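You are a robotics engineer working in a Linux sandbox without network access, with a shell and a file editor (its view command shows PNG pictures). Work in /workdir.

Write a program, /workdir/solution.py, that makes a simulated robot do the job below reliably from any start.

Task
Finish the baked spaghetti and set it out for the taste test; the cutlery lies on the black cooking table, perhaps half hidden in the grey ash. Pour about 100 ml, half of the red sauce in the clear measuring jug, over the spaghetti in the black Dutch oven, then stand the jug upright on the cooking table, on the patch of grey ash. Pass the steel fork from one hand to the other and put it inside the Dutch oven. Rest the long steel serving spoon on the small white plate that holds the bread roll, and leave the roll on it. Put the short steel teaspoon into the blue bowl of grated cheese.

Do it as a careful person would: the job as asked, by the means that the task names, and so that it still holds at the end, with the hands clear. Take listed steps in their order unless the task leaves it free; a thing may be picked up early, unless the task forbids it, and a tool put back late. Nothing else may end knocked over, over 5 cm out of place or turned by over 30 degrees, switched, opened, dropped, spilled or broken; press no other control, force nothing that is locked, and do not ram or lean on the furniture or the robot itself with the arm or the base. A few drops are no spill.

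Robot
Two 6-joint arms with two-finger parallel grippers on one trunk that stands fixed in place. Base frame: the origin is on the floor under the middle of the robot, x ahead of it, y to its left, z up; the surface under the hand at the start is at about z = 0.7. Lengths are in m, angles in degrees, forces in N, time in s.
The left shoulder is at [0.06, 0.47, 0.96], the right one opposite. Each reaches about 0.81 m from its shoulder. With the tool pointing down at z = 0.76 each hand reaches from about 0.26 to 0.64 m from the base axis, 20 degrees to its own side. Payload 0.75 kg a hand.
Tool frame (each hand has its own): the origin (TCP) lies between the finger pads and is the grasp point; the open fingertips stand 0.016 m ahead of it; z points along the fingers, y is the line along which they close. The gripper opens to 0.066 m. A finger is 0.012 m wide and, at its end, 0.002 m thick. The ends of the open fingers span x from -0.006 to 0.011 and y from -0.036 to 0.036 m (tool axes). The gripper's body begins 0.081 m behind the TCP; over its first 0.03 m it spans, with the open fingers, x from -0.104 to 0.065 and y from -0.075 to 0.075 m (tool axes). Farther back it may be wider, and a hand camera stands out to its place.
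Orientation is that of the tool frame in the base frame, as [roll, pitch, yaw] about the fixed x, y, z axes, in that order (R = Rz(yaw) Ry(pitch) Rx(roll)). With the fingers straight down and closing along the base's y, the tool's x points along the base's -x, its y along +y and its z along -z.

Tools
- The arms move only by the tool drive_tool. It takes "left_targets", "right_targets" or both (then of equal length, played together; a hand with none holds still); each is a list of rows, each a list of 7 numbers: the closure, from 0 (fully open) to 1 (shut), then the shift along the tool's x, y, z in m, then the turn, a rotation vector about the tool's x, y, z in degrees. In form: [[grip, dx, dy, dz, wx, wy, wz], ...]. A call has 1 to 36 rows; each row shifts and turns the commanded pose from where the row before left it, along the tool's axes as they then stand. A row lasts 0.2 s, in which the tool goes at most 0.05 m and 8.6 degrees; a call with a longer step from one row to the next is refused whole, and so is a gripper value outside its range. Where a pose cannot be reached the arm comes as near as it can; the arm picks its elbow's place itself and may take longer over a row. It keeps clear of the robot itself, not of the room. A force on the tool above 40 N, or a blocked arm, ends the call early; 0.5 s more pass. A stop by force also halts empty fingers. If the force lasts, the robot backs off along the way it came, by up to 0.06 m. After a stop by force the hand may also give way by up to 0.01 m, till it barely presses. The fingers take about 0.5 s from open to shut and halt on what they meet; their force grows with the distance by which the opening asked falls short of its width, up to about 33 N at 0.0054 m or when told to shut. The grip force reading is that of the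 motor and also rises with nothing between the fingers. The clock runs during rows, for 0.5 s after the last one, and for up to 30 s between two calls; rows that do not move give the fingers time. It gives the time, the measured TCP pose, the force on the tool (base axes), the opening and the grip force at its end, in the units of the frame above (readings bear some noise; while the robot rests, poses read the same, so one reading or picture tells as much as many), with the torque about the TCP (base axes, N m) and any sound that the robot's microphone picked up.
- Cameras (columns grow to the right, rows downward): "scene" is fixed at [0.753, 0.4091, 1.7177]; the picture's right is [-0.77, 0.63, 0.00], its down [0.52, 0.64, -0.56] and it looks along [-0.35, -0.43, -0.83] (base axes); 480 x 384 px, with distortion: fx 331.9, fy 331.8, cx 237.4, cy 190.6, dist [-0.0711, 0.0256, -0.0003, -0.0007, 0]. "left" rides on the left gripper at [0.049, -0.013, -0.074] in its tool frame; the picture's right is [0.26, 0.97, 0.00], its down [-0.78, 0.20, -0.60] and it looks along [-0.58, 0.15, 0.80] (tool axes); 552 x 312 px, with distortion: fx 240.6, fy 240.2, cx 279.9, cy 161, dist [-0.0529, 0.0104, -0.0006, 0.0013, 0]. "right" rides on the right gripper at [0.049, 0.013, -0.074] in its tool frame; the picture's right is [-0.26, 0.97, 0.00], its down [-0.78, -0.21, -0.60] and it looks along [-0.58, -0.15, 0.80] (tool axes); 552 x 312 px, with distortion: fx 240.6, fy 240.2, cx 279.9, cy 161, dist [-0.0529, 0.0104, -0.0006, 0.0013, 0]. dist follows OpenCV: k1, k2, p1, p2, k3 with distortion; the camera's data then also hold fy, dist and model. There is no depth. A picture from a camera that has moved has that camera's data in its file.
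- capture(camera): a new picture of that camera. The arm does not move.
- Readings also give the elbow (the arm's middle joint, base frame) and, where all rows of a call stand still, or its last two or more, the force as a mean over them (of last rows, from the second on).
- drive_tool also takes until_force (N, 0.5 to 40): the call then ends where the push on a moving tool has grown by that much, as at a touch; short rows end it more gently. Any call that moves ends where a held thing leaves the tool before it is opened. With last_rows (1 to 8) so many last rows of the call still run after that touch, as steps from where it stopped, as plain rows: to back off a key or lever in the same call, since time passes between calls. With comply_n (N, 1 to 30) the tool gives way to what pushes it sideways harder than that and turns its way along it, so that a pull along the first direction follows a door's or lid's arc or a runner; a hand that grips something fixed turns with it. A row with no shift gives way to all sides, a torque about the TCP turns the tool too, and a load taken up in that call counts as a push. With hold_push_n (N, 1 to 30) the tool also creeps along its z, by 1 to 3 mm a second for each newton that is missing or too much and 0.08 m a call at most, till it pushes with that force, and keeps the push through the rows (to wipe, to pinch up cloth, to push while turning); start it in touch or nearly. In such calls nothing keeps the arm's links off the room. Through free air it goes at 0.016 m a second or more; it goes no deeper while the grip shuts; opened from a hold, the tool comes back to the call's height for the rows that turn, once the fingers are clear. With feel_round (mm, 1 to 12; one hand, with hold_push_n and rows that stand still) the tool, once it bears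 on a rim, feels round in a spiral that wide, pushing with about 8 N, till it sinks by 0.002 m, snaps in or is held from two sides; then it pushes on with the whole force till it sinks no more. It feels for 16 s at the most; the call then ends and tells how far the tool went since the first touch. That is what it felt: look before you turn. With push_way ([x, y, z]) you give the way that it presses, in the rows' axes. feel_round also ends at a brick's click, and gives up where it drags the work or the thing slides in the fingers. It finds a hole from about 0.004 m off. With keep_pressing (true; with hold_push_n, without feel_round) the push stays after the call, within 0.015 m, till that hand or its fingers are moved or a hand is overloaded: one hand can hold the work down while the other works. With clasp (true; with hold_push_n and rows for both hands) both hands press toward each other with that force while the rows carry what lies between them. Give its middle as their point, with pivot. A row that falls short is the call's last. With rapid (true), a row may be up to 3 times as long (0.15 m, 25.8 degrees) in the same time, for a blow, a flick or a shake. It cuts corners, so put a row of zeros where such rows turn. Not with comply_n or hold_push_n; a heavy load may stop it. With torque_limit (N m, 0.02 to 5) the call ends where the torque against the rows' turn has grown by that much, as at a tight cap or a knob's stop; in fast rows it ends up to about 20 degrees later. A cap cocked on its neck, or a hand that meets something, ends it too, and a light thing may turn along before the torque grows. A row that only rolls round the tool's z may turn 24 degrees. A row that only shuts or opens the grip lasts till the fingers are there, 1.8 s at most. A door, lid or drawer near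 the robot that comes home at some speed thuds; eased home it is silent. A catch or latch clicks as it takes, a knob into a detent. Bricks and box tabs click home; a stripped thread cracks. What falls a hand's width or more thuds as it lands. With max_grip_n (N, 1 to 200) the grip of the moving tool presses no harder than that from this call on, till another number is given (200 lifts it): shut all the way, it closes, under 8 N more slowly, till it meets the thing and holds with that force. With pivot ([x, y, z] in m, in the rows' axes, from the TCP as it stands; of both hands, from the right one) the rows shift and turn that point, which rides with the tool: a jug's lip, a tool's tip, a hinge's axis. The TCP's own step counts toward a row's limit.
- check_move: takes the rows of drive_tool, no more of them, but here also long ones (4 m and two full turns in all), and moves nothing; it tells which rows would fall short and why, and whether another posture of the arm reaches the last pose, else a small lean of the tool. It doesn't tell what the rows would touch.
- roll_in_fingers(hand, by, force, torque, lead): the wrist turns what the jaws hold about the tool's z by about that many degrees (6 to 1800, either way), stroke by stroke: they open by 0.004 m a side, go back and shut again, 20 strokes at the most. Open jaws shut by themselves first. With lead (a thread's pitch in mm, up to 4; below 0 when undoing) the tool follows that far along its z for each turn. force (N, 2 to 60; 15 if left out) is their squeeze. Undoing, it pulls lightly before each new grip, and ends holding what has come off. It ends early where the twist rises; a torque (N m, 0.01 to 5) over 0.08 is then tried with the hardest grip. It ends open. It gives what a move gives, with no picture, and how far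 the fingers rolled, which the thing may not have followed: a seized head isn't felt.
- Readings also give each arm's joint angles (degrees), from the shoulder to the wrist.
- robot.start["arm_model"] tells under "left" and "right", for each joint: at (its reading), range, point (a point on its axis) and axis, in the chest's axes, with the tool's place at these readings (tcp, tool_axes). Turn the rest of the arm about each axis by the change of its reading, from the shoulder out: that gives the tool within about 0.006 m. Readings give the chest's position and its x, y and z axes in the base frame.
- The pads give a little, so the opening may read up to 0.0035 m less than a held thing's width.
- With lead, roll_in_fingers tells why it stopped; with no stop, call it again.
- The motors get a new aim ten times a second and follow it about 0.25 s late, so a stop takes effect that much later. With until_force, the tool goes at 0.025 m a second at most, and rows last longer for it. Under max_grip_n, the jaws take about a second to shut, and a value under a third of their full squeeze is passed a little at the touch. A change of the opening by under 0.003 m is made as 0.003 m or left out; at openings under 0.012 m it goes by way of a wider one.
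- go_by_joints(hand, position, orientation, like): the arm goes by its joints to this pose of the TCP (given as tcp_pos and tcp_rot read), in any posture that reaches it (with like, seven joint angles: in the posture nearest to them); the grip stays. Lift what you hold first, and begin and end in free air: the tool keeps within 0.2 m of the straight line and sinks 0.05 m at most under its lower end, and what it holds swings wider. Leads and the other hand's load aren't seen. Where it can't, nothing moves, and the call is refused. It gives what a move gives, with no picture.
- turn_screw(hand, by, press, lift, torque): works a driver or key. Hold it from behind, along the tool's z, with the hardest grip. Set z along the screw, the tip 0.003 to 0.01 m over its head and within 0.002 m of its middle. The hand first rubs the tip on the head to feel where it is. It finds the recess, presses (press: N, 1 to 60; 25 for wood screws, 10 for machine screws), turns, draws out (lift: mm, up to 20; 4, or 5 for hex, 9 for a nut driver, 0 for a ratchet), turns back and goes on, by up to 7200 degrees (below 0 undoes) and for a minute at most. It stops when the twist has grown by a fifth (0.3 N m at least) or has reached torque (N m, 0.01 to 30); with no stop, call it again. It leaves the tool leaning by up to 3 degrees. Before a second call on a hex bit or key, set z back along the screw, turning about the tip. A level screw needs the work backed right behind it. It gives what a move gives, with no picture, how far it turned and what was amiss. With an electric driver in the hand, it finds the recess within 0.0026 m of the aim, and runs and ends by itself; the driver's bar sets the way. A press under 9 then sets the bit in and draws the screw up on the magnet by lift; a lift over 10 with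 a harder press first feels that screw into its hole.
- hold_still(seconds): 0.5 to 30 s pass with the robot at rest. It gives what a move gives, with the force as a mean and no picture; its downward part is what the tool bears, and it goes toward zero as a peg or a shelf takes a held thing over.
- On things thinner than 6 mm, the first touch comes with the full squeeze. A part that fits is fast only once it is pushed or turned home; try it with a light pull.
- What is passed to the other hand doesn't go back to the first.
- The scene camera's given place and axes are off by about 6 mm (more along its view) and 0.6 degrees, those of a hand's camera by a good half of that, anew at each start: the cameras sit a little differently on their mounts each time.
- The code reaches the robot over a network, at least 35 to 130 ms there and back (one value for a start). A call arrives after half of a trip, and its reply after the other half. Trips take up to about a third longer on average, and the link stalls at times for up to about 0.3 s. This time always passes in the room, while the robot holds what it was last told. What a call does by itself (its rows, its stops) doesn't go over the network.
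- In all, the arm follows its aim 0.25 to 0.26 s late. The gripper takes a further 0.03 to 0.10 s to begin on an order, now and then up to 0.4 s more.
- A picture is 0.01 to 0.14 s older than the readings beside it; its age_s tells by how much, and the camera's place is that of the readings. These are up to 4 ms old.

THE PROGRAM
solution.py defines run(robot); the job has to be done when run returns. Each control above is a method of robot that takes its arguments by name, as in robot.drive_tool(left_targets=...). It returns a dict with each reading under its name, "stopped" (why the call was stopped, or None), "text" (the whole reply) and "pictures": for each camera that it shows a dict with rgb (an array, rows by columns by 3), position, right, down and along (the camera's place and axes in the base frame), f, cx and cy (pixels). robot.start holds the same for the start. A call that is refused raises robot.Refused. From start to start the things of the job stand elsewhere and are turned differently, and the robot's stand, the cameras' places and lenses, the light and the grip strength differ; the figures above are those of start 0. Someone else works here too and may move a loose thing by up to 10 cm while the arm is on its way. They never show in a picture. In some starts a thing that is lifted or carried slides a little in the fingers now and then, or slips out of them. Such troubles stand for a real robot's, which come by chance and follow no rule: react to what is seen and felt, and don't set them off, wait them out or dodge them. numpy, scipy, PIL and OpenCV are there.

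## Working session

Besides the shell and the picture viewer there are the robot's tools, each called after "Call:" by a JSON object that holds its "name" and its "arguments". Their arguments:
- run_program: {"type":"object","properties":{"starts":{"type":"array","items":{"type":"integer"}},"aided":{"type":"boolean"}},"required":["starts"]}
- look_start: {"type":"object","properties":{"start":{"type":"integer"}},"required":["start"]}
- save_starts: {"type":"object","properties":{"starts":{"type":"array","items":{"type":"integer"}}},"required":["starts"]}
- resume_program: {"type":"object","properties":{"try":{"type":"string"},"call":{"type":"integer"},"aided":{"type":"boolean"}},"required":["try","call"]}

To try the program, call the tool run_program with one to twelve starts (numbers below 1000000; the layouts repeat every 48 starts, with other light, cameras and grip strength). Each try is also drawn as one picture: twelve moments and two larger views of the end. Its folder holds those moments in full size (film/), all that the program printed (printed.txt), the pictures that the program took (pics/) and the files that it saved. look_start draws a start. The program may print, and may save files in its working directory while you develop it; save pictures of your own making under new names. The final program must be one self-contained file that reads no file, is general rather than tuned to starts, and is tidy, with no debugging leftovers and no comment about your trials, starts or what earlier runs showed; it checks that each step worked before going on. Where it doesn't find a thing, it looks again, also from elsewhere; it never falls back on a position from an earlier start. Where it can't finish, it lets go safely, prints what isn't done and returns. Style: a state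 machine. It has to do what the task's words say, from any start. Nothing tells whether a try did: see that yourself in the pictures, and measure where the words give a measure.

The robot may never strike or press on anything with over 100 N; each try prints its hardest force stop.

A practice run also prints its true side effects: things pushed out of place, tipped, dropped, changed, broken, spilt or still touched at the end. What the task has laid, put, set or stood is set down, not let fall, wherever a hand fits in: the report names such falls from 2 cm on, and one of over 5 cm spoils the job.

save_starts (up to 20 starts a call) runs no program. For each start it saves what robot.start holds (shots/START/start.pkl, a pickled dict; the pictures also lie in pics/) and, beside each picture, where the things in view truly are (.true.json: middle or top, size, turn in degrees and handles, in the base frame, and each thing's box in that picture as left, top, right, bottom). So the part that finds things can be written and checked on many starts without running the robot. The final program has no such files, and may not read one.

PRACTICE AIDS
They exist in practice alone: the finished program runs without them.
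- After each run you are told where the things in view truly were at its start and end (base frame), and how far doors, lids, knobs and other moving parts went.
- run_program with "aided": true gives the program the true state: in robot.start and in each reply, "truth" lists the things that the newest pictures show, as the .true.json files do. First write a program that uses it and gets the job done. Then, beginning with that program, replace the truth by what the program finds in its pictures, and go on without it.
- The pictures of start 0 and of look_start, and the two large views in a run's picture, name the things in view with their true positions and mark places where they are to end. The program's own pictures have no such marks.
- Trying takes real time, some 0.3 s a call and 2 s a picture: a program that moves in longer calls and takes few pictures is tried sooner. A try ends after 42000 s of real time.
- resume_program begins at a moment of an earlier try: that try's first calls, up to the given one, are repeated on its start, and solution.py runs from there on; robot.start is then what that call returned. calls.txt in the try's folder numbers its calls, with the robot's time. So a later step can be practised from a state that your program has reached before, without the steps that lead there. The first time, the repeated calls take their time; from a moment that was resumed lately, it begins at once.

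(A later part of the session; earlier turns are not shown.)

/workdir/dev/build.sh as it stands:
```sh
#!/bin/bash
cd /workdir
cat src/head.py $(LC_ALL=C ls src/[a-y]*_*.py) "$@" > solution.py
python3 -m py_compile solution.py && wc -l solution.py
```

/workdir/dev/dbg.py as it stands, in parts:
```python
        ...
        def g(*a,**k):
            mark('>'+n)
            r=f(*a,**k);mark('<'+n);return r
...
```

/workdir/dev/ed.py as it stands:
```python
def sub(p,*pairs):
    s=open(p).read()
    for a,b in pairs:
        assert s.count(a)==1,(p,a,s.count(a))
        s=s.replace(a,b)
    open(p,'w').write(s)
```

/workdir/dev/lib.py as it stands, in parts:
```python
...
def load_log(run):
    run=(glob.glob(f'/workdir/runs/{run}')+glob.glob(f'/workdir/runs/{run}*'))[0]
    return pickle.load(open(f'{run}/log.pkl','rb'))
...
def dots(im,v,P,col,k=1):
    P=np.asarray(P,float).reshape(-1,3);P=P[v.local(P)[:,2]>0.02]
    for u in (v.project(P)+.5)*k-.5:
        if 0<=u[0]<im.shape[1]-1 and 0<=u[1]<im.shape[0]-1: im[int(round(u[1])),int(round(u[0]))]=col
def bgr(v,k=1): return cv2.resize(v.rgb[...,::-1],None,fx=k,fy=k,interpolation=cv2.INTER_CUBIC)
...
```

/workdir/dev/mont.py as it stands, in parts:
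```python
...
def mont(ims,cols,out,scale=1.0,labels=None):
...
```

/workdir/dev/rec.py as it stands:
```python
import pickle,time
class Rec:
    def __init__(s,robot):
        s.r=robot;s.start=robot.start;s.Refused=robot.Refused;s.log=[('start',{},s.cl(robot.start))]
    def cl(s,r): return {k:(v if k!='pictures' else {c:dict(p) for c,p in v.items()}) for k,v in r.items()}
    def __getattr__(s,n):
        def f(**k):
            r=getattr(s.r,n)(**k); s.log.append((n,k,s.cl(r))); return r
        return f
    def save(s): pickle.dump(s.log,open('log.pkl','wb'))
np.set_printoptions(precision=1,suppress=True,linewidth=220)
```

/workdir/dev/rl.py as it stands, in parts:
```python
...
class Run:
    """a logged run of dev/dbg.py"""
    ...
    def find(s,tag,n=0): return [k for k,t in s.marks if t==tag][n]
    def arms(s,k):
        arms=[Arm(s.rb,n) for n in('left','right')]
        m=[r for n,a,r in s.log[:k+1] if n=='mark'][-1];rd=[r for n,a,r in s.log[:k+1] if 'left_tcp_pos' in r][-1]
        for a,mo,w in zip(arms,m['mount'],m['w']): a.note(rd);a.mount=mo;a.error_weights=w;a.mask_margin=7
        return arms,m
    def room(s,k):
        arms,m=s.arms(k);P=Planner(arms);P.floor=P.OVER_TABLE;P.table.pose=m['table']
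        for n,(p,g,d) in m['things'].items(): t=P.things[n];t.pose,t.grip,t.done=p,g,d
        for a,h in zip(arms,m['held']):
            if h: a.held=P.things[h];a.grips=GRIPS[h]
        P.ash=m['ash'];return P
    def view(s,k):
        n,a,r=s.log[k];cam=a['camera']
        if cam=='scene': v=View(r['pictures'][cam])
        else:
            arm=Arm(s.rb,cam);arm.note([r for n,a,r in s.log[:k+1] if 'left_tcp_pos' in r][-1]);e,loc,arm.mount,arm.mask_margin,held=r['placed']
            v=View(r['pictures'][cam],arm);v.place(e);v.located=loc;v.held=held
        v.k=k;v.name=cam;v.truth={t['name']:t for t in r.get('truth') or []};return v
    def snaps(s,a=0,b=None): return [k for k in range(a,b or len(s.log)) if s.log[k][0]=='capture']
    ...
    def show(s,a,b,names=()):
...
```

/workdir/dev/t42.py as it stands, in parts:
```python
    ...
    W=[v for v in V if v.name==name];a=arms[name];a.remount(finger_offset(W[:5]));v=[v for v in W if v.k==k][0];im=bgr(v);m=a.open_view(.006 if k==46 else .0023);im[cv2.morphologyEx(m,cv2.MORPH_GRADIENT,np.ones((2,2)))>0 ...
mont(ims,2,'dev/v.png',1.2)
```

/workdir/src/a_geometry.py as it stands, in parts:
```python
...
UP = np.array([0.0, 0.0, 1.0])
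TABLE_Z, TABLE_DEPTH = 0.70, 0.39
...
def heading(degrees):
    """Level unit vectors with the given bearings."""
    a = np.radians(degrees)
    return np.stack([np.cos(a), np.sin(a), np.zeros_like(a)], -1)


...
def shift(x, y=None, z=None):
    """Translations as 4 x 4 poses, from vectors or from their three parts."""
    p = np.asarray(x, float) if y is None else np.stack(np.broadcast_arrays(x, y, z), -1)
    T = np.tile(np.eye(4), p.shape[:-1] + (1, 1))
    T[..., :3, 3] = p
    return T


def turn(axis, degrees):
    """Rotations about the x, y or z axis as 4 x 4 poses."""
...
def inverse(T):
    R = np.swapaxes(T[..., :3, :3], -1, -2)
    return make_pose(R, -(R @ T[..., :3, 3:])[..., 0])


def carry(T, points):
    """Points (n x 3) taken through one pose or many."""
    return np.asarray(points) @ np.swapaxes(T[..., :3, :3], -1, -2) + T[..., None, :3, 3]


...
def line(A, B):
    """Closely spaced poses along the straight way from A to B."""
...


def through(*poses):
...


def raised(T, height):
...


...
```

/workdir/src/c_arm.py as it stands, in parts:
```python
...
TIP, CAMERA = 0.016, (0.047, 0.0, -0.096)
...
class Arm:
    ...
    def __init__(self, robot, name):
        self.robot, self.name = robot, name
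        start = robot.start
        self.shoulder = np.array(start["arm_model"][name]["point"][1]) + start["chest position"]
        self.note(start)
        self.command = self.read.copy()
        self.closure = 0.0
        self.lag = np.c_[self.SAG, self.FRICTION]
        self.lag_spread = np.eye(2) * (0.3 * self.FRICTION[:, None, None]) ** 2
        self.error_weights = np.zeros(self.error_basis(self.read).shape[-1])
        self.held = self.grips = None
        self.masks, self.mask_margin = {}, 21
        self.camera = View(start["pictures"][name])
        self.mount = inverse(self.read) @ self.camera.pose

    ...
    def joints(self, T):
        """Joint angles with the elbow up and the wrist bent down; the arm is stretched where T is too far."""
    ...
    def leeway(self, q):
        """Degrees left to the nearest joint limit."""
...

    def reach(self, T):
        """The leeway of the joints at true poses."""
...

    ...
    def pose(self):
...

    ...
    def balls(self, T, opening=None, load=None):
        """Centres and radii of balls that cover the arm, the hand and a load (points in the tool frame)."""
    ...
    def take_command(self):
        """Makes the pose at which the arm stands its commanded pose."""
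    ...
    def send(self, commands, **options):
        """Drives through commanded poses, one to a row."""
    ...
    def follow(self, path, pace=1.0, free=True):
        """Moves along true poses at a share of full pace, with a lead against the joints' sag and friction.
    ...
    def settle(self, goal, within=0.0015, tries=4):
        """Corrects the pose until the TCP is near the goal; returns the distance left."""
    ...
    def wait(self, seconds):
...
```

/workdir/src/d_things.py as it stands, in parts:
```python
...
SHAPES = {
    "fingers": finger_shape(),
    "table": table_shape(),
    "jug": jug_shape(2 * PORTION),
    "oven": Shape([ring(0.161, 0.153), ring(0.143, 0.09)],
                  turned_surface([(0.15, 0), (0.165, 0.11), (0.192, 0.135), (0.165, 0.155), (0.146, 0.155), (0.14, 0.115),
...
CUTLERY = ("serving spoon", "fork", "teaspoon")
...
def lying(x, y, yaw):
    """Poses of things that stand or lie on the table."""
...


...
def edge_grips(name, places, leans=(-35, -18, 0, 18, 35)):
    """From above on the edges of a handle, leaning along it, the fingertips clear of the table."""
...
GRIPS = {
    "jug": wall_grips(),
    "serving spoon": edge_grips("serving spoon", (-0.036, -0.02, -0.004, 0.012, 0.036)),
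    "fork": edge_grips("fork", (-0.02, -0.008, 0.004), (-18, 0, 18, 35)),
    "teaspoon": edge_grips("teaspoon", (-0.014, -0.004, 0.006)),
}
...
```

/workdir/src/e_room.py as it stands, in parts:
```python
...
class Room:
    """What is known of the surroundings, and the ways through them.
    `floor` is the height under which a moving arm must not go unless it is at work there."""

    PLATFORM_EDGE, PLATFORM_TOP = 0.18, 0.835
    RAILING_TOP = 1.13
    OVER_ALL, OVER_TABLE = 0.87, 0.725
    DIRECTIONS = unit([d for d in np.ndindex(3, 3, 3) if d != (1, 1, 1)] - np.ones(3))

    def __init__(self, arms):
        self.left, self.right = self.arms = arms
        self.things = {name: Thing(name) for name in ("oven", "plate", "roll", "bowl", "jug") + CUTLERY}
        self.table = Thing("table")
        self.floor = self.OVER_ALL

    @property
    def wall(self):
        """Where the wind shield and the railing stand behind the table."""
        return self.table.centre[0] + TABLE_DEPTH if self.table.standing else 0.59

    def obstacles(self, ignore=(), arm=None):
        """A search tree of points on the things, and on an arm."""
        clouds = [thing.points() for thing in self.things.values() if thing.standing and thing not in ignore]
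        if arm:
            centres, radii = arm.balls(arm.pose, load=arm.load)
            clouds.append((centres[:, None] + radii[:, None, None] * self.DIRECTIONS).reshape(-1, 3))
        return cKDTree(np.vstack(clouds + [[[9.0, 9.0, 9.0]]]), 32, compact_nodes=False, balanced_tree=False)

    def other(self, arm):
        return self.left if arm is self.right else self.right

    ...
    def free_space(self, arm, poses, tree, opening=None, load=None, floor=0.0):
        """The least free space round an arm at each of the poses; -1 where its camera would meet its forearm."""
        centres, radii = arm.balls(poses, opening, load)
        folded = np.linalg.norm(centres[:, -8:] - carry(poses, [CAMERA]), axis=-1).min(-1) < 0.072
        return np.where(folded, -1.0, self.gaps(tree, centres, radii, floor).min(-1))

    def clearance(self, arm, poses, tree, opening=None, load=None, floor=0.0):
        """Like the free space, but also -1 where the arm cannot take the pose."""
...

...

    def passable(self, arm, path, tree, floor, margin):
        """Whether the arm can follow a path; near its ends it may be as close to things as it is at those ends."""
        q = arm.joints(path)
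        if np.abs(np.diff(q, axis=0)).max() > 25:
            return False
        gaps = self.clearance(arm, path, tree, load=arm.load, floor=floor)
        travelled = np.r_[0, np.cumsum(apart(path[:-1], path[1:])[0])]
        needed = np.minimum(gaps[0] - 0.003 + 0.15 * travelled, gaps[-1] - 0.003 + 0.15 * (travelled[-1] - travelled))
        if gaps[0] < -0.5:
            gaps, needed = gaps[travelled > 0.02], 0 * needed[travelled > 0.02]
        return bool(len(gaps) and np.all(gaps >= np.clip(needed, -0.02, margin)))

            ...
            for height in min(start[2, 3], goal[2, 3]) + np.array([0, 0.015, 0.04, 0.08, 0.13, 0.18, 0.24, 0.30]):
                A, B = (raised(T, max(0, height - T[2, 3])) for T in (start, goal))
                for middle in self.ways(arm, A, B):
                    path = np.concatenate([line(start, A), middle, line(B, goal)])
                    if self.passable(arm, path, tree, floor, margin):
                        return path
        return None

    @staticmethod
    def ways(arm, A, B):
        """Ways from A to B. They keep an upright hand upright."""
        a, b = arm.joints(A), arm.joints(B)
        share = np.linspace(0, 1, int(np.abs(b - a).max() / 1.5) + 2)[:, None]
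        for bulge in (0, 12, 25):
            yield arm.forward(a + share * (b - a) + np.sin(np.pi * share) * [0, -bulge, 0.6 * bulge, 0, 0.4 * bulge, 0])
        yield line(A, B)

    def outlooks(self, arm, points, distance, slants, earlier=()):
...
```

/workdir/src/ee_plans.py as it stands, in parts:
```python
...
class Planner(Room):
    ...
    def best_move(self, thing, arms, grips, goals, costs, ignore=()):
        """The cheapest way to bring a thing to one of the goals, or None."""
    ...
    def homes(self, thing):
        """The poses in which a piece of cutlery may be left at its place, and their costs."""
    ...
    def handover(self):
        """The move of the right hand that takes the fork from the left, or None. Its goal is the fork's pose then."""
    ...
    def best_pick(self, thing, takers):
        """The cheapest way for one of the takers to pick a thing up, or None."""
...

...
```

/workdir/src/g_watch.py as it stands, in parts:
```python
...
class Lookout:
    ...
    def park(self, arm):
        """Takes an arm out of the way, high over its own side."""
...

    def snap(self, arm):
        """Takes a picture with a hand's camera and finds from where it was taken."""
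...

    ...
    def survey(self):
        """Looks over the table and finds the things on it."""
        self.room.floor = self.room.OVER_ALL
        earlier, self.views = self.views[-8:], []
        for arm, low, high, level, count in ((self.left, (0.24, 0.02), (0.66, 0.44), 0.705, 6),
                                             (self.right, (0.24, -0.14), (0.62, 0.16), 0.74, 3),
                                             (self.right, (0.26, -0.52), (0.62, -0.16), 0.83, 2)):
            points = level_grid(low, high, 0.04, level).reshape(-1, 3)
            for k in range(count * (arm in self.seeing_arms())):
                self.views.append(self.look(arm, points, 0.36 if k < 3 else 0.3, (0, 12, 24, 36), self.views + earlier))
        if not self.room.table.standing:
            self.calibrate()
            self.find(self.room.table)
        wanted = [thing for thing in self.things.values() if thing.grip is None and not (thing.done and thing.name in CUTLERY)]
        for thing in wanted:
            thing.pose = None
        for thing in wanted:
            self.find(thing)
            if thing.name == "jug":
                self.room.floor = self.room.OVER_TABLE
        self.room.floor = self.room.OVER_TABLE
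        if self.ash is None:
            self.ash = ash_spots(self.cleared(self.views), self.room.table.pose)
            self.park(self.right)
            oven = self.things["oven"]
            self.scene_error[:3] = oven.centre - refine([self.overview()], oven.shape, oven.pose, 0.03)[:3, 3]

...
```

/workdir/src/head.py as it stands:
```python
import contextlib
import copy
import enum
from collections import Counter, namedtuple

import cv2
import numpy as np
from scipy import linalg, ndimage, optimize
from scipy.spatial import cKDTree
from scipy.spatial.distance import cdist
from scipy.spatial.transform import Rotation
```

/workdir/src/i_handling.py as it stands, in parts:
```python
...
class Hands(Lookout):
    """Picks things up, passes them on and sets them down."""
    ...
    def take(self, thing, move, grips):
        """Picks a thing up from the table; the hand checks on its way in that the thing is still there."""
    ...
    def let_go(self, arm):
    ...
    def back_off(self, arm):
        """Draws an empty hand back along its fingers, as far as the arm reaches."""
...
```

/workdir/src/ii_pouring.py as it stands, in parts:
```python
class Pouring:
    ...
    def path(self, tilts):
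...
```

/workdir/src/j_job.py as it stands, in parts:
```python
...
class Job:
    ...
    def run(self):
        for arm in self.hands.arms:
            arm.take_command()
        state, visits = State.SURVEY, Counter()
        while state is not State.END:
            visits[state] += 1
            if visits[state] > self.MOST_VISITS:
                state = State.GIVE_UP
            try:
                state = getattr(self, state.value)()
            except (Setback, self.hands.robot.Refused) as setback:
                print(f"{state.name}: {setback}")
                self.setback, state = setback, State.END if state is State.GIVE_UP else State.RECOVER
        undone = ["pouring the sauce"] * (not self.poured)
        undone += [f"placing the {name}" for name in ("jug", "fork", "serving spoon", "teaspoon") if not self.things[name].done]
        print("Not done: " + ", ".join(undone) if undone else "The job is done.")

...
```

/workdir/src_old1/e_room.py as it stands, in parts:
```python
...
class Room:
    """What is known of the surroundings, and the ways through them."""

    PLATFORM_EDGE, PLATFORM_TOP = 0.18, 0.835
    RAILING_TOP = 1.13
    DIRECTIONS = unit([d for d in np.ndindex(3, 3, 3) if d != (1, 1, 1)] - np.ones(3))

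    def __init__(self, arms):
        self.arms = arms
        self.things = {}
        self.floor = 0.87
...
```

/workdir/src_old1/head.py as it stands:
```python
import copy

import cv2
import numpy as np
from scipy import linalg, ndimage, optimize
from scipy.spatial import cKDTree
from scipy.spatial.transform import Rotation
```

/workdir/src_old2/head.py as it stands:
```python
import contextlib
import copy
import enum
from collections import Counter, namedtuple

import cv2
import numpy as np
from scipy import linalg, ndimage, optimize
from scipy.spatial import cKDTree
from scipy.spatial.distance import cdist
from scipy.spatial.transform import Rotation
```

View /workdir/start0/pics/000_scene.png

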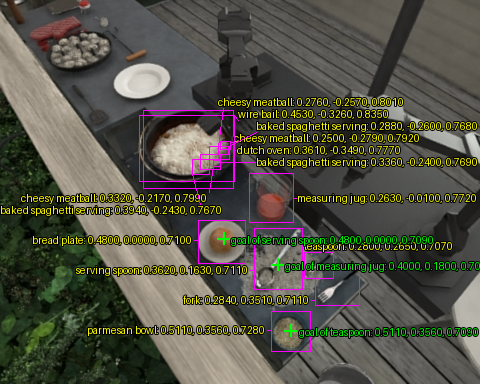

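```bash
cd /workdir && ls runs/016_start23 runs/016_start23/film && cat runs/016_start23/printed.txt | head -30 && python3 - <<'E'
import sys; sys.path.insert(0,'dev')
from rl import *
R=Run('016_start23')
print([ (k,t) for k,t in R.marks][:90])
a=R.find('>lay_spoon'); R.show(a,a+45,('serving spoon','plate'))
print(R.log[R.snaps(a)[0]][2]['truth'])
E
```

```text
runs/016_start23:
calls.txt
film
film.png
log.pkl
pics
printed.txt
solution.py

runs/016_start23/film:
00_0s.png
01_30s.png
02_58s.png
03_83s.png
04_96s.png
05_119s.png
06_150s.png
07_183s.png
08_222s.png
09_263s.png
10_335s.png
11_373s.png
LAY_SPOON: the plate is not where it was
SURVEY: the left hand finds no place to look from
LAY_SPOON: the left arm has no free way
LAY_SPOON: the left arm has no free way
LAY_SPOON: the left arm has no free way
LAY_SPOON: the left arm has no free way
LAY_SPOON: the left arm has no free way
LAY_SPOON: the left arm has no free way
LAY_SPOON: the left arm has no free way
LAY_SPOON: the left arm has no free way
GIVE_UP: the left arm has no free way
Not done: placing the serving spoon, placing the teaspoon
su taju po stju stju tafo pafo lafo lasp re su re lasp re lasp re lasp re lasp re lasp re lasp re lasp re lasp giup left 111 keep 108
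[(3, '>survey'), (30, '<survey'), (31, '>take_jug'), (32, '>take'), (49, '>grasp'), (52, '<grasp'), (54, '<take'), (55, '<take_jug'), (56, '>pour'), (83, '<pour'), (84, '>stand_jug'), (85, '>put'), (87, '>inspect'), (89, '<inspect'), (92, '>let_go'), (96, '<let_go'), (97, '<put'), (99, '<stand_jug'), (100, '>stand_jug'), (101, '>take'), (120, '>grasp'), (123, '<grasp'), (125, '<take'), (126, '>put'), (128, '>inspect'), (130, '<inspect'), (133, '>let_go'), (137, '<let_go'), (138, '<put'), (139, '<stand_jug'), (140, '>take_fork'), (141, '>take'), (156, '>grasp'), (159, '<grasp'), (161, '<take'), (162, '<take_fork'), (163, '>pass_fork'), (166, '>inspect'), (168, '<inspect'), (178, '>grasp'), (181, '<grasp'), (185, '<pass_fork'), (186, '>lay_fork'), (187, '>put'), (189, '>inspect'), (191, '<inspect'), (194, '>let_go'), (198, '<let_go'), (199, '<put'), (204, '<lay_fork'), (205, '>lay_spoon'), (206, '>take'), (221, '>grasp'), (224, '<grasp'), (226, '<take'), (227, '>put'), (229, '>inspect'), (231, '<inspect'), (232, '>recover'), (233, '<recover'), (234, '>survey'), (235, '>recover'), (236, '<recover'), (237, '>lay_spoon'), (238, '>put'), (239, '>recover'), (240, '<recover'), (241, '>lay_spoon'), (242, '>put'), (243, '>recover'), (244, '<recover'), (245, '>lay_spoon'), (246, '>put'), (247, '>recover'), (248, '<recover'), (249, '>lay_spoon'), (250, '>put'), (251, '>recover'), (252, '<recover'), (253, '>lay_spoon'), (254, '>put'), (255, '>recover'), (256, '<recover'), (257, '>lay_spoon'), (258, '>put'), (259, '>recover'), (260, '<recover'), (261, '>lay_spoon'), (262, '>put'), (263, '>recover')]
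205 >lay_spoon
206 >take
207 driv r 17 [ 282 -472 1127] [11  0  9] 0.0211  
208 driv l 2 [ 285  469 1129] [ 3 -1  0] 0.0279  
209 driv l 22 [365  51 780] [-4 14  6] 0.0279  
210 cap l 1 serving[460  60 711]t0y0.0
211 driv l 6 [391  52 743] [-7 12  6] 0.0279  
212 cap l 1 serving[460  60 711]t0y0.0
213 driv l 3 [392  52 742] [-7 12  7] 0.0279  
214 driv l 5 [410  50 720] [-8 12  8] 0.0279  
215 driv l 3 [410  52 718] [-2  2  5] 0.0279  
216 driv l 3 [410  52 719] [-6 11  4] 0.0279  
217 driv l 3 [410  51 719] [ 4 -6  0] 0.0279  
218 cap l 0 serving[460  60 711]t0y0.0
219 driv l 3 [408  52 718] [ 10 -14  -4] 0.0279  
220 driv l 3 [405  51 718] [-3  6 -1] 0.0279  
221 >grasp
222 driv l 2 [405  51 718] [ 1 -3  1] 0.0128  
223 hold r 0 [ 280 -473 1126] [ 4  1 -1] 0.0211  
224 <grasp
225 driv l 7 [402  55 736] [  9 -14 -12] 0.0126  
226 <take
227 >put
228 driv l 26 [503 -31 801] [-15  14   5] 0.0123  
229 >inspect
230 cap l 0 serving[525 -58 763]t32y-57.0
231 <inspect
232 >recover
233 <recover
234 >survey
235 >recover
236 <recover
237 >lay_spoon
238 >put
239 >recover
240 <recover
241 >lay_spoon
242 >put
243 >recover
244 <recover
245 >lay_spoon
246 >put
247 >recover
248 <recover
249 >lay_spoon
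[{'name': 'measuring jug', 'centre': [0.485, 0.218, 0.772], 'size': [0.173, 0.12, 0.145], 'yaw': 59.0, 'tilt': 0, 'foot_top_z': [0.7, 0.845], 'handles': [[0.527, 0.287, 0.78]]}, {'name': 'dutch oven', 'centre': [0.517, -0.354, 0.777], 'size': [0.38, 0.326, 0.153], 'yaw': 94.0, 'tilt': 0, 'foot_top_z': [0.7, 0.853], 'handles': [[0.501, -0.177, 0.835], [0.525, -0.532, 0.835]]}, {'name': 'cooking table coal spot', 'top': [0.5, 0.13, 0.7], 'size': [0.4, 0.34], 'yaw': -90.0}, {'name': 'fork', 'centre': [0.51, -0.359, 0.797], 'size': [0.195, 0.025, 0.022], 'yaw': 176.0, 'tilt': 166, 'foot_top_z': [0.779, 0.816], 'handles': [[0.538, -0.36, 0.799]]}, {'name': 'serving spoon', 'centre': [0.46, 0.06, 0.711], 'size': [0.268, 0.057, 0.021], 'yaw': 0.0, 'tilt': 0, 'foot_top_z': [0.7, 0.722], 'handles': [[0.423, 0.06, 0.71]]}, {'name': 'bread plate', 'centre': [0.58, -0.05, 0.71], 'size': [0.16, 0.158, 0.02], 'yaw': -90.0, 'tilt': 0, 'foot_top_z': [0.7, 0.72]}, {'name': 'teaspoon', 'centre': [0.419, 0.12, 0.707], 'size': [0.14, 0.029, 0.014], 'yaw': 3.0, 'tilt': 0, 'foot_top_z': [0.7, 0.714], 'handles': [[0.4, 0.119, 0.707]]}, {'name': 'parmesan bowl', 'centre': [0.617, 0.226, 0.728], 'size': [0.108, 0.105, 0.056], 'yaw': 8.0, 'tilt': 0, 'foot_top_z': [0.7, 0.756]}, {'name': 'bread roll', 'centre': [0.58, -0.05, 0.73], 'corners': [[0.624, -0.038, 0.724], [0.572, -0.007, 0.721], [0.536, -0.063, 0.723], [0.591, -0.093, 0.724]], 'top_z': 0.76}, {'name': 'plain meatball', 'centre': [0.512, -0.231, 0.787], 'corners': [[0.521, -0.23, 0.788], [0.507, -0.22, 0.783], [0.501, -0.233, 0.786], [0.518, -0.241, 0.783]], 'top_z': 0.795}, {'name': 'baked spaghetti serving', 'centre': [0.484, -0.251, 0.765], 'corners': [[0.525, -0.268, 0.782], [0.528, -0.21, 0.763], [0.439, -0.232, 0.764], [0.452, -0.279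, 0.773]], 'top_z': 0.792}, {'name': 'wire bail', 'centre': [0.422, -0.358, 0.835], 'handles': [[0.338, -0.36, 0.831]], 'moves': 'turns', 'axis': [-0.07, 1.0, 0.0], 'pivot': [0.509, -0.355, 0.844], 'now': -0.0, 'shut_open': [0.0, 90.0]}, {'name': 'baked spaghetti serving', 'centre': [0.42, -0.301, 0.763], 'corners': [[0.446, -0.281, 0.769], [0.41, -0.254, 0.779], [0.376, -0.323, 0.759], [0.44, -0.34, 0.759]], 'top_z': 0.793}, {'name': 'cheesy meatball', 'centre': [0.399, -0.306, 0.79], 'corners': [[0.414, -0.317, 0.786], [0.403, -0.288, 0.785], [0.384, -0.296, 0.797], [0.387, -0.322, 0.794]], 'top_z': 0.807}, {'name': 'cheesy meatball', 'centre': [0.576, -0.253, 0.787], 'corners': [[0.593, -0.246, 0.788], [0.569, -0.235, 0.786], [0.559, -0.259, 0.787], [0.582, -0.269, 0.792]], 'top_z': 0.803}, {'name': 'baked spaghetti serving', 'centre': [0.572, -0.264, 0.766], 'corners': [[0.633, -0.271, 0.762], [0.546, -0.214, 0.762], [0.532, -0.281, 0.776], [0.604, -0.291, 0.75]], 'top_z': 0.794}]
```

```bash
cd /workdir && python3 - <<'E'
import sys; sys.path.insert(0,'dev')
from rl import *
ims=[]
for run in ('016_start23','016_start3'):
    R=Run(run);a=R.find('>lay_spoon');ks=R.snaps(a)[:4]
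    for k in ks[2:4]:
        v=R.view(k);im=bgr(v,1.5);ims.append(im)
        if v.held:
            P=v.true_tool@inverse(v.held[1]);dots(im,v,carry(P,SHAPES['serving spoon'].outline),(0,255,0),1.5)
            print(np.round(v.held[1],3))
mont(ims,2,'dev/v.png')
E
```

```text
[[-0.8  0.   0.6 -0. ]
 [ 0.   1.   0.   0. ]
 [-0.6  0.  -0.8  0. ]
 [ 0.   0.   0.   1. ]]
[[-0.8  0.   0.6 -0. ]
 [ 0.   1.   0.   0. ]
 [-0.6  0.  -0.8  0. ]
 [ 0.   0.   0.   1. ]]
```

View /workdir/dev/v.png

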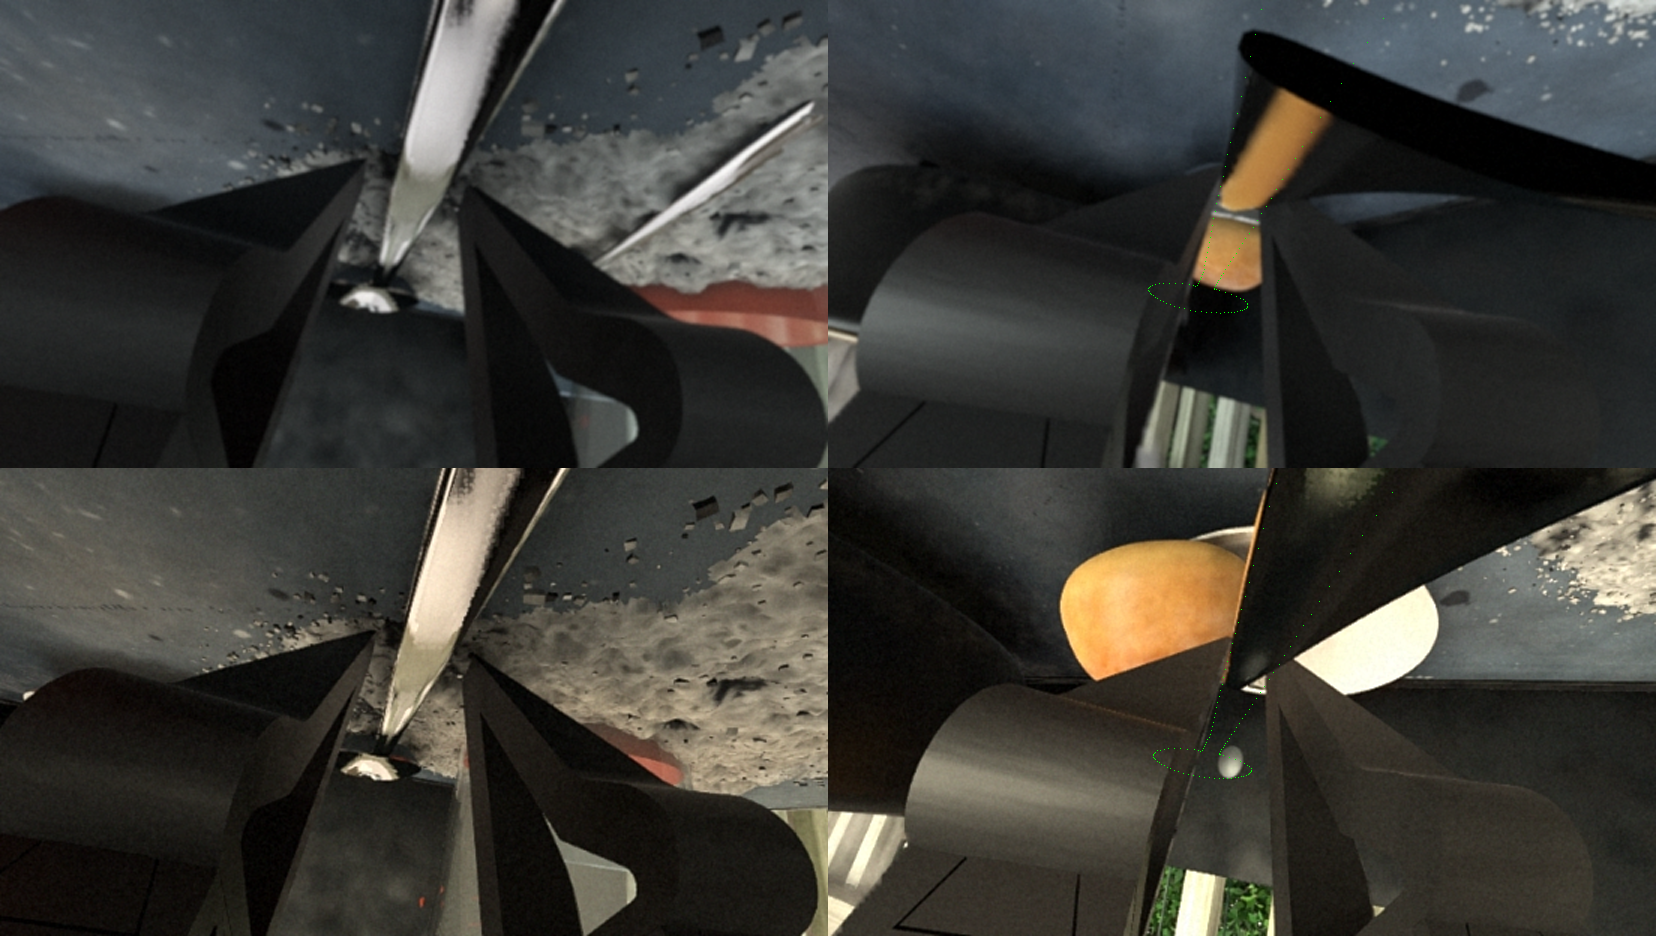

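```bash
cd /workdir && cat > dev/exp9.py <<'E'
import time,traceback
def run(robot):
    robot=Rec(robot);W=Hands(robot)
    def tr(name):
        r=robot.capture(camera='scene')
        return ([t for t in r['truth'] if t['name']==name] or [None])[0]
    try:
        for a in W.arms: a.take_command()
        W.survey()
        for name,cases in (('serving spoon',[(0.012,0),(-0.004,0),(0.036,0),(-0.02,0),(-0.036,0),(0.012,35),(0.012,-35),(-0.02,35),(-0.02,-35)]),('fork',[(0.004,0),(-0.008,0),(-0.02,0),(-0.04,0)]),('teaspoon',[(0.006,0),(-0.014,0),(-0.03,0)])):
          T=W.things[name]
          for x,lean in cases:
            t=tr(name);T.pose=lying(*t['centre'][:2],t['yaw'])
            G=edge_grips(name,(x,),(lean,))
            mv=W.room.best_pick(T,{W.left:G})
            if mv is None: print(name,x,lean,'no');continue
            arm=mv.arm
            try: W.take(T,mv,G)
            except Setback as e: print(name,x,lean,e);W.back_off(arm);continue
            home=T.pose.copy()
            arm.follow(line(arm.pose,raised(arm.pose,0.07)),0.4);arm.wait(1.0);t1=tr(name);W.snap(arm)
            p=arm.pose;arm.follow(through(p,shift(0,0.05,0.02)@p,p),0.6);arm.wait(3.0);t2=tr(name)
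            print(name[:4],x,lean,'w %.1f'%(arm.opening*1e3),'tilt',t1 and t1['tilt'],t2 and t2['tilt'],'z',t1 and t1['foot_top_z'],'tcp %.3f'%arm.pose[2,3],flush=True)
            arm.settle(raised(home@T.grip,0.015));arm.follow(line(arm.pose,home@T.grip),0.12,free=False);W.let_go(arm);W.park(arm)
    except Exception: print(traceback.format_exc()[-900:])
    finally: robot.save()
E
dev/build.sh dev/rec.py dev/exp9.py
```

```text
2076 solution.py
```

Call:
{"name": "run_program", "arguments": {"starts": [0], "aided": true}}

```text
start 0: the program ran to its end; ended at 563 s after 323 calls; force stops 0; side effects: none; picture: runs/017_start0/film.png
truly, at the start (base frame, m): measuring jug middle [0.263, -0.01, 0.772], turned -81.0 degrees; dutch oven middle [0.361, -0.349, 0.777], turned -74.0 degrees; cooking table coal spot top [0.4, 0.18, 0.7], turned -90.0 degrees; fork middle [0.284, 0.351, 0.711], turned -3.0 degrees; serving spoon middle [0.362, 0.163, 0.711], turned 14.0 degrees; bread plate middle [0.48, 0.0, 0.71], turned -90.0 degrees; teaspoon middle [0.28, 0.265, 0.707], turned 0.0 degrees; parmesan bowl middle [0.511, 0.356, 0.728], turned -50.0 degrees; cheesy meatball middle [0.332, -0.217, 0.799]; plain meatball middle [0.3, -0.227, 0.791]; cheesy meatball middle [0.276, -0.257, 0.801]; baked spaghetti serving middle [0.336, -0.24, 0.769]; baked spaghetti serving middle [0.394, -0.243, 0.767]; cheesy meatball middle [0.25, -0.279, 0.792]; baked spaghetti serving middle [0.288, -0.26, 0.768]; wire bail middle [0.453, -0.326, 0.835], turned to -0.0 degrees (shut 0.0, open 90.0)
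truly, at the end (base frame, m): measuring jug middle [0.263, -0.01, 0.772], turned -81.0 degrees; dutch oven middle [0.361, -0.349, 0.777], turned -74.0 degrees; cooking table coal spot top [0.4, 0.18, 0.7], turned -90.0 degrees; fork middle [0.284, 0.351, 0.711], turned -3.0 degrees; serving spoon middle [0.366, 0.159, 0.711], turned 15.0 degrees; bread plate middle [0.48, 0.0, 0.71], turned -90.0 degrees; teaspoon middle [0.28, 0.262, 0.707], turned 0.0 degrees; parmesan bowl middle [0.511, 0.356, 0.728], turned -50.0 degrees; cheesy meatball middle [0.324, -0.46, 0.787]; cheesy meatball middle [0.241, -0.396, 0.786]; plain meatball middle [0.391, -0.468, 0.787]; baked spaghetti serving middle [0.325, -0.449, 0.766]; wire bail middle [0.453, -0.326, 0.835], turned to -0.0 degrees (shut 0.0, open 90.0); baked spaghetti serving middle [0.329, -0.381, 0.77]; baked spaghetti serving middle [0.259, -0.382, 0.768]; baked spaghetti serving middle [0.392, -0.385, 0.767]
truly, parts that move: wire bail turns from 0 (shut) to 90 (open) degrees: -0 at the start, -0 to -0 on the way, -0 at the end
serv 0.012 0 w 8.2 tilt 4 4 z [0.793, 0.823] tcp 0.821
serv -0.004 0 w 9.5 tilt 5 5 z [0.793, 0.822] tcp 0.817
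serv 0.036 0 w 8.5 tilt 6 7 z [0.794, 0.822] tcp 0.822
serv -0.02 0 w 10.5 tilt 1 2 z [0.786, 0.813] tcp 0.806
serv -0.036 0 w 12.2 tilt 30 37 z [0.712, 0.867] tcp 0.816
serv 0.012 35 w 8.5 tilt 1 2 z [0.799, 0.823] tcp 0.825
serving spoon 0.012 -35 no
serv -0.02 35 w 11.2 tilt 3 4 z [0.792, 0.819] tcp 0.811
serving spoon -0.02 -35 no
fork 0.004 0 no
fork -0.008 0 no
fork -0.02 0 no
fork -0.04 0 no
teas 0.006 0 w 4.8 tilt 1 1 z [0.8, 0.815] tcp 0.818
teas -0.014 0 w 5.8 tilt 1 0 z [0.796, 0.812] tcp 0.815
teaspoon -0.03 0 no
```

```bash
cd /workdir && python3 - <<'E'
import sys; sys.path.insert(0,'dev')
from rl import *
R=Run('016_start0');k=R.find('>pass_fork');P=R.room(k);a=P.left
mv=P.handover();g=mv.goal@a.held.grip
print(a.joints(a.pose),a.joints(g),a.pose[:3,3]*1e3,g[:3,3]*1e3)
tree=P.obstacles(arm=P.right)
for h in (0.13,0.24):
  A,B=(raised(T,max(0,a.pose[2,3]+h-T[2,3])) for T in (a.pose,g))
  for m in P.ways(a,A,B):
    path=np.concatenate([line(a.pose,A),m,line(B,g)])
    c=P.clearance(a,path,tree,load=a.load,floor=P.floor)
    print(h,len(line(a.pose,A)),len(m),np.abs(np.diff(a.joints(path),axis=0)).max().round(),(c[::6]*1e3).round().astype(int))
E
```

```text
[-22.9  24.7 129.4  -8.8  43.3 -12.8] [ -40.9   30.1  123.1 -131.3   76.6   71.7] [284.5 352.4 747.6] [321.8  50.1 938.4]
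0.13 18 85 2.0 [-2 -2 -2 24 29 33 38 42 42 42 42 42 42 42 42 42 42 42]
0.13 18 85 2.0 [-2 -2 -2 24 37 42 42 42 42 42 42 42 42 42 42 42 42 42]
0.13 18 85 2.0 [-2 -2 -2 24 42 42 42 42 42 42 42 42 42 42 42 42 42 42]
0.13 18 40 4.0 [-2 -2 -2 24 30 40 42 42 42 42]
0.24 32 84 2.0 [-2 -2 -2 34 42 42 42 42 42 42 42 42 42 42 42 42 42 42 42 42 42]
0.24 32 84 2.0 [-2 -2 -2 34 42 42 42 42 42 42 42 42 42 42 42 42 42 42 42 42 42]
0.24 32 84 2.0 [-2 -2 -2 34 42 42 42 42 42 42 42 42 42 42 42 42 42 42 42 42 42]
0.24 32 40 4.0 [-2 -2 -2 34 42 42 42 42 42 42 42 42 42 42]
```

```bash
cd /workdir && rm -rf src_old3 && cp -r src src_old3 && python3 - <<'E'
import sys; sys.path.insert(0,'dev')
from ed import sub
s=open('src/e_room.py').read()
a=s.index('    def passable(');b=s.index('    @staticmethod\n    def ways')
s=s[:a]+'''    def risk(self, arm, path, tree, least=-1.0):
        """The cost of a path: its length, and more where it comes near things or sweeps along low.
        It is infinite if the arm cannot follow the path or has less room than `least`."""
        gaps = self.clearance(arm, path, tree, load=arm.load, floor=TABLE_Z)
        gaps[(np.cumprod(gaps == -1) > 0) & (np.arange(len(gaps)) < 4)] = 0.02
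        if gaps.min() <= least or np.abs(np.diff(arm.joints(path), axis=0)).max() > 25:
            return np.inf
        centres = arm.balls(path, load=arm.load)[0]
        steps = np.diff(centres, axis=0)
        sweep = (np.linalg.norm(steps[..., :2], axis=-1) * (centres[1:, :, 2] < self.OVER_ALL)).max(1)
        return np.linalg.norm(steps, axis=-1).max(1) @ (1 + (np.maximum(0.04 - gaps[1:], 0) / 0.005) ** 2) + 8 * sweep.sum()

    def way_up(self, arm, pose, height, tree):
        """The safest pose at a height to which the arm can rise straight from a pose."""
        rise = max(height - pose[2, 3], 0)
        aims = shift(np.vstack([np.zeros(3), 0.3 * rise * heading(np.arange(0, 360, 60))]) + rise * UP) @ pose
        return min(aims, key=lambda aim: self.risk(arm, line(pose, aim), tree)) if rise else pose

    def route(self, arm, goal):
        """The safest of several paths to a pose, or None if none is free."""
        start, tree = arm.pose, self.obstacles(arm=self.other(arm))
        ends = self.clearance(arm, np.array([start, goal]), tree, load=arm.load, floor=TABLE_Z)
        least = np.clip(ends[ends > -1].min(initial=0.015) - 0.004, -0.03, 0.011)
        best, cost = None, np.inf
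        for height in min(start[2, 3], goal[2, 3]) + np.array([0, 0.05, 0.10, 0.15, 0.21, 0.28]):
            A, B = (self.way_up(arm, pose, height, tree) for pose in (start, goal))
            paths = [np.concatenate([line(start, A), middle, line(B, goal)]) for middle in self.ways(arm, A, B)]
            risks = [self.risk(arm, path, tree, least) for path in paths]
            if min(risks) < cost:
                best, cost = paths[np.argmin(risks)], min(risks)
            elif best is not None and height > self.OVER_ALL:
                break
        return best

'''+s[b:]
open('src/e_room.py','w').write(s)
sub('src/e_room.py',('''    """What is known of the surroundings, and the ways through them.
    `floor` is the height under which a moving arm must not go unless it is at work there."""
''','''    """What is known of the surroundings, and the ways through them."""
'''),('''        self.floor = self.OVER_ALL

''','''
    @property
    def floor(self):
        """The height under which a hand does not go to look; it is over all things while a tall one is not found."""
        return self.OVER_ALL if any(self.things[name].pose is None for name in ("oven", "jug")) else self.OVER_TABLE

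'''))
sub('src/g_watch.py',('''        self.room.floor = self.room.OVER_ALL
        earlier, self.views''','''        wanted = [thing for thing in self.things.values() if thing.grip is None and not (thing.done and thing.name in CUTLERY)]
        for thing in wanted:
            thing.pose = None
        earlier, self.views'''),('''        wanted = [thing for thing in self.things.values() if thing.grip is None and not (thing.done and thing.name in CUTLERY)]
        for thing in wanted:
            thing.pose = None
        for thing in wanted:
            self.find(thing)
            if thing.name == "jug":
                self.room.floor = self.room.OVER_TABLE
        self.room.floor = self.room.OVER_TABLE
''','''        for thing in wanted:
            self.find(thing)
'''))
sub('dev/rl.py',('P.floor=P.OVER_TABLE;',''))
E
grep -n "floor" dev/t30.py; export OMP_NUM_THREADS=1 OPENBLAS_NUM_THREADS=1; python3 - <<'E'
import sys; sys.path.insert(0,'dev')
from rl import *
def show(P,a,g):
    t=time.time();p=P.route(a,g);t=time.time()-t
    if p is None: print('none');return
    tree=P.obstacles(arm=P.other(a));c=P.clearance(a,p,tree,load=a.load,floor=TABLE_Z);n=len(p)//12+1
    print('%.2fs'%t,len(p),(c[::n]*1e3).round().astype(int),(p[::n,2,3]*1e3).round().astype(int))
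R=Run('016_start0');k=R.find('>pass_fork');P=R.room(k);a=P.left
mv=P.handover();show(P,a,mv.goal@a.held.grip)
R=Run('016_start23');k=R.find('>put',3);P=R.room(k);a=P.left
mv=P.best_move(a.held,[a],GRIPS['serving spoon'],*P.homes(a.held));show(P,a,raised(mv.goal@a.held.grip,.06))
for n in (0,1,2):
    k=R.find('>put',n);P=R.room(k);a=[x for x in P.arms if x.held][0];show(P,a,R.arms(R.find('>inspect',n+(n>1)))[0][a.name=='right'].pose)
P=R.room(R.find('>take_jug'));show(P,P.right,shift(0.28,-.47,1.12)@turn('y',180))
E
```

```text
10:    P=Planner(arms);P.floor=P.OVER_TABLE
0.27s 63 [-2 10 23 42 42 42 42 42 42 42 42] [748 793 838 883 901 907 913 920 926 932 938]
0.42s 106 [13 42 42 42 42 42 42 42 42 42 42 13] [736 807 878 901 917 930 936 935 926 910 889 836]
0.39s 63 [38 42 42 42 42 42 42 42 42 42 42] [ 995 1022 1022 1022 1022 1022 1022 1022  982  935  887]
0.53s 86 [21 42 42 42 42 42 42 42 42 42 42] [848 908 968 998 998 998 998 998 998 982 920]
0.29s 65 [42 42 42 42 42 42 42 42 42 40 31] [935 934 934 933 933 932 931 931 930 930 908]
0.08s 6 [42 42 42 42 42 42] [1119 1119 1119 1120 1120 1120]
```

```bash
cd /workdir && python3 - <<'E'
import sys; sys.path.insert(0,'dev')
from ed import sub
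sub('src/e_room.py',('''        """The least free space round an arm at each of the poses; -1 where its camera would meet its forearm."""
        centres, radii = arm.balls(poses, opening, load)
        folded = np.linalg.norm(centres[:, -8:] - carry(poses, [CAMERA]), axis=-1).min(-1) < 0.072
        return np.where(folded, -1.0, self.gaps(tree, centres, radii, floor).min(-1))
''','''        """The least free space round an arm at each of the poses, that between its camera and its forearm included."""
        centres, radii = arm.balls(poses, opening, load)
        fold = np.linalg.norm(centres[:, -8:] - carry(poses, [CAMERA]), axis=-1).min(-1)
        return np.minimum(3 * (fold - 0.069), self.gaps(tree, centres, radii, floor).min(-1))
'''),('''        gaps = self.clearance(arm, path, tree, load=arm.load, floor=TABLE_Z)
        gaps[(np.cumprod(gaps == -1) > 0) & (np.arange(len(gaps)) < 4)] = 0.02
        if gaps.min() <= least or np.abs(np.diff(arm.joints(path), axis=0)).max() > 25:
            return np.inf
''','''        gaps, leeway = self.free_space(arm, path, tree, load=arm.load, floor=TABLE_Z), arm.reach(path)
        if gaps.min() < least or leeway.min() < min(leeway[0], 0) - 1 or np.abs(np.diff(arm.joints(path), axis=0)).max() > 25:
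            return np.inf
'''),('''        ends = self.clearance(arm, np.array([start, goal]), tree, load=arm.load, floor=TABLE_Z)
        least = np.clip(ends[ends > -1].min(initial=0.015) - 0.004, -0.03, 0.011)
''','''        first, last = self.free_space(arm, np.array([start, goal]), tree, load=arm.load, floor=TABLE_Z)
        least = min(first, max(last, 0), 0.015) - 0.004
'''))
from lib import *
log=load_log('016_start0');m=log[0][2]['arm_model']['left'];print(m['range'],m['at'])
E
sed -i 's/;P.floor=P.OVER_TABLE//' dev/t30.py
cat > dev/exp10.py <<'E'
import time,traceback
def run(robot):
    robot=Rec(robot);W=Hands(robot)
    def tr(name):
        r=robot.capture(camera='scene')
        return ([t for t in r['truth'] if t['name']==name] or [None])[0]
    def pitch(t): return t and '%.0f(%d)'%(np.degrees(np.arcsin(np.clip((t['handles'][0][2]-t['centre'][2])/np.linalg.norm(np.subtract(t['handles'][0],t['centre'])),-1,1))),t['tilt'])
    try:
        for a in W.arms: a.take_command()
        W.survey()
        for name,cases in (('serving spoon',[(0.004,0),(0.016,0),(0.028,0),(0.04,0)]),('teaspoon',[(0.006,0),(-0.014,0),(0.016,0)]),('fork',[(0.004,0),(-0.008,0),(-0.02,0)])):
          T=W.things[name]
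          for x,lean in cases:
            t=tr(name);T.pose=lying(*t['centre'][:2],t['yaw'])
            G=edge_grips(name,(x,),(lean,))
            mv=W.room.best_pick(T,{W.left:G})
            if mv is None: print(name,x,lean,'no');continue
            arm=mv.arm
            try: W.take(T,mv,G)
            except Setback as e: print(name,x,lean,e);W.back_off(arm);continue
            home=T.pose.copy();out=[pitch(tr(name))]
            for f in (20,12,7,4,2):
                arm.send(np.array([arm.command]*3),max_grip_n=f);arm.wait(1.5);out.append(pitch(tr(name)))
            print(name[:4],x,'w %.1f'%(arm.opening*1e3),*out,flush=True)
            arm.send(np.array([arm.command]*3),max_grip_n=200)
            arm.settle(raised(home@T.grip,0.015));arm.follow(line(arm.pose,home@T.grip),0.12,free=False);W.let_go(arm);W.park(arm)
    except Exception: print(traceback.format_exc()[-900:])
    finally: robot.save()
E
dev/build.sh dev/rec.py dev/exp10.py
```

```text
[[-175.0, 175.0], [-104.0, 70.0], [0.0, 0.0], [2.0, 178.0], [-175.0, 175.0], [-105.0, 126.0], [-175.0, 175.0]] [49.39, 4.01, 0.0, 69.65, -0.02, 106.85, 49.39]
2085 solution.py
```

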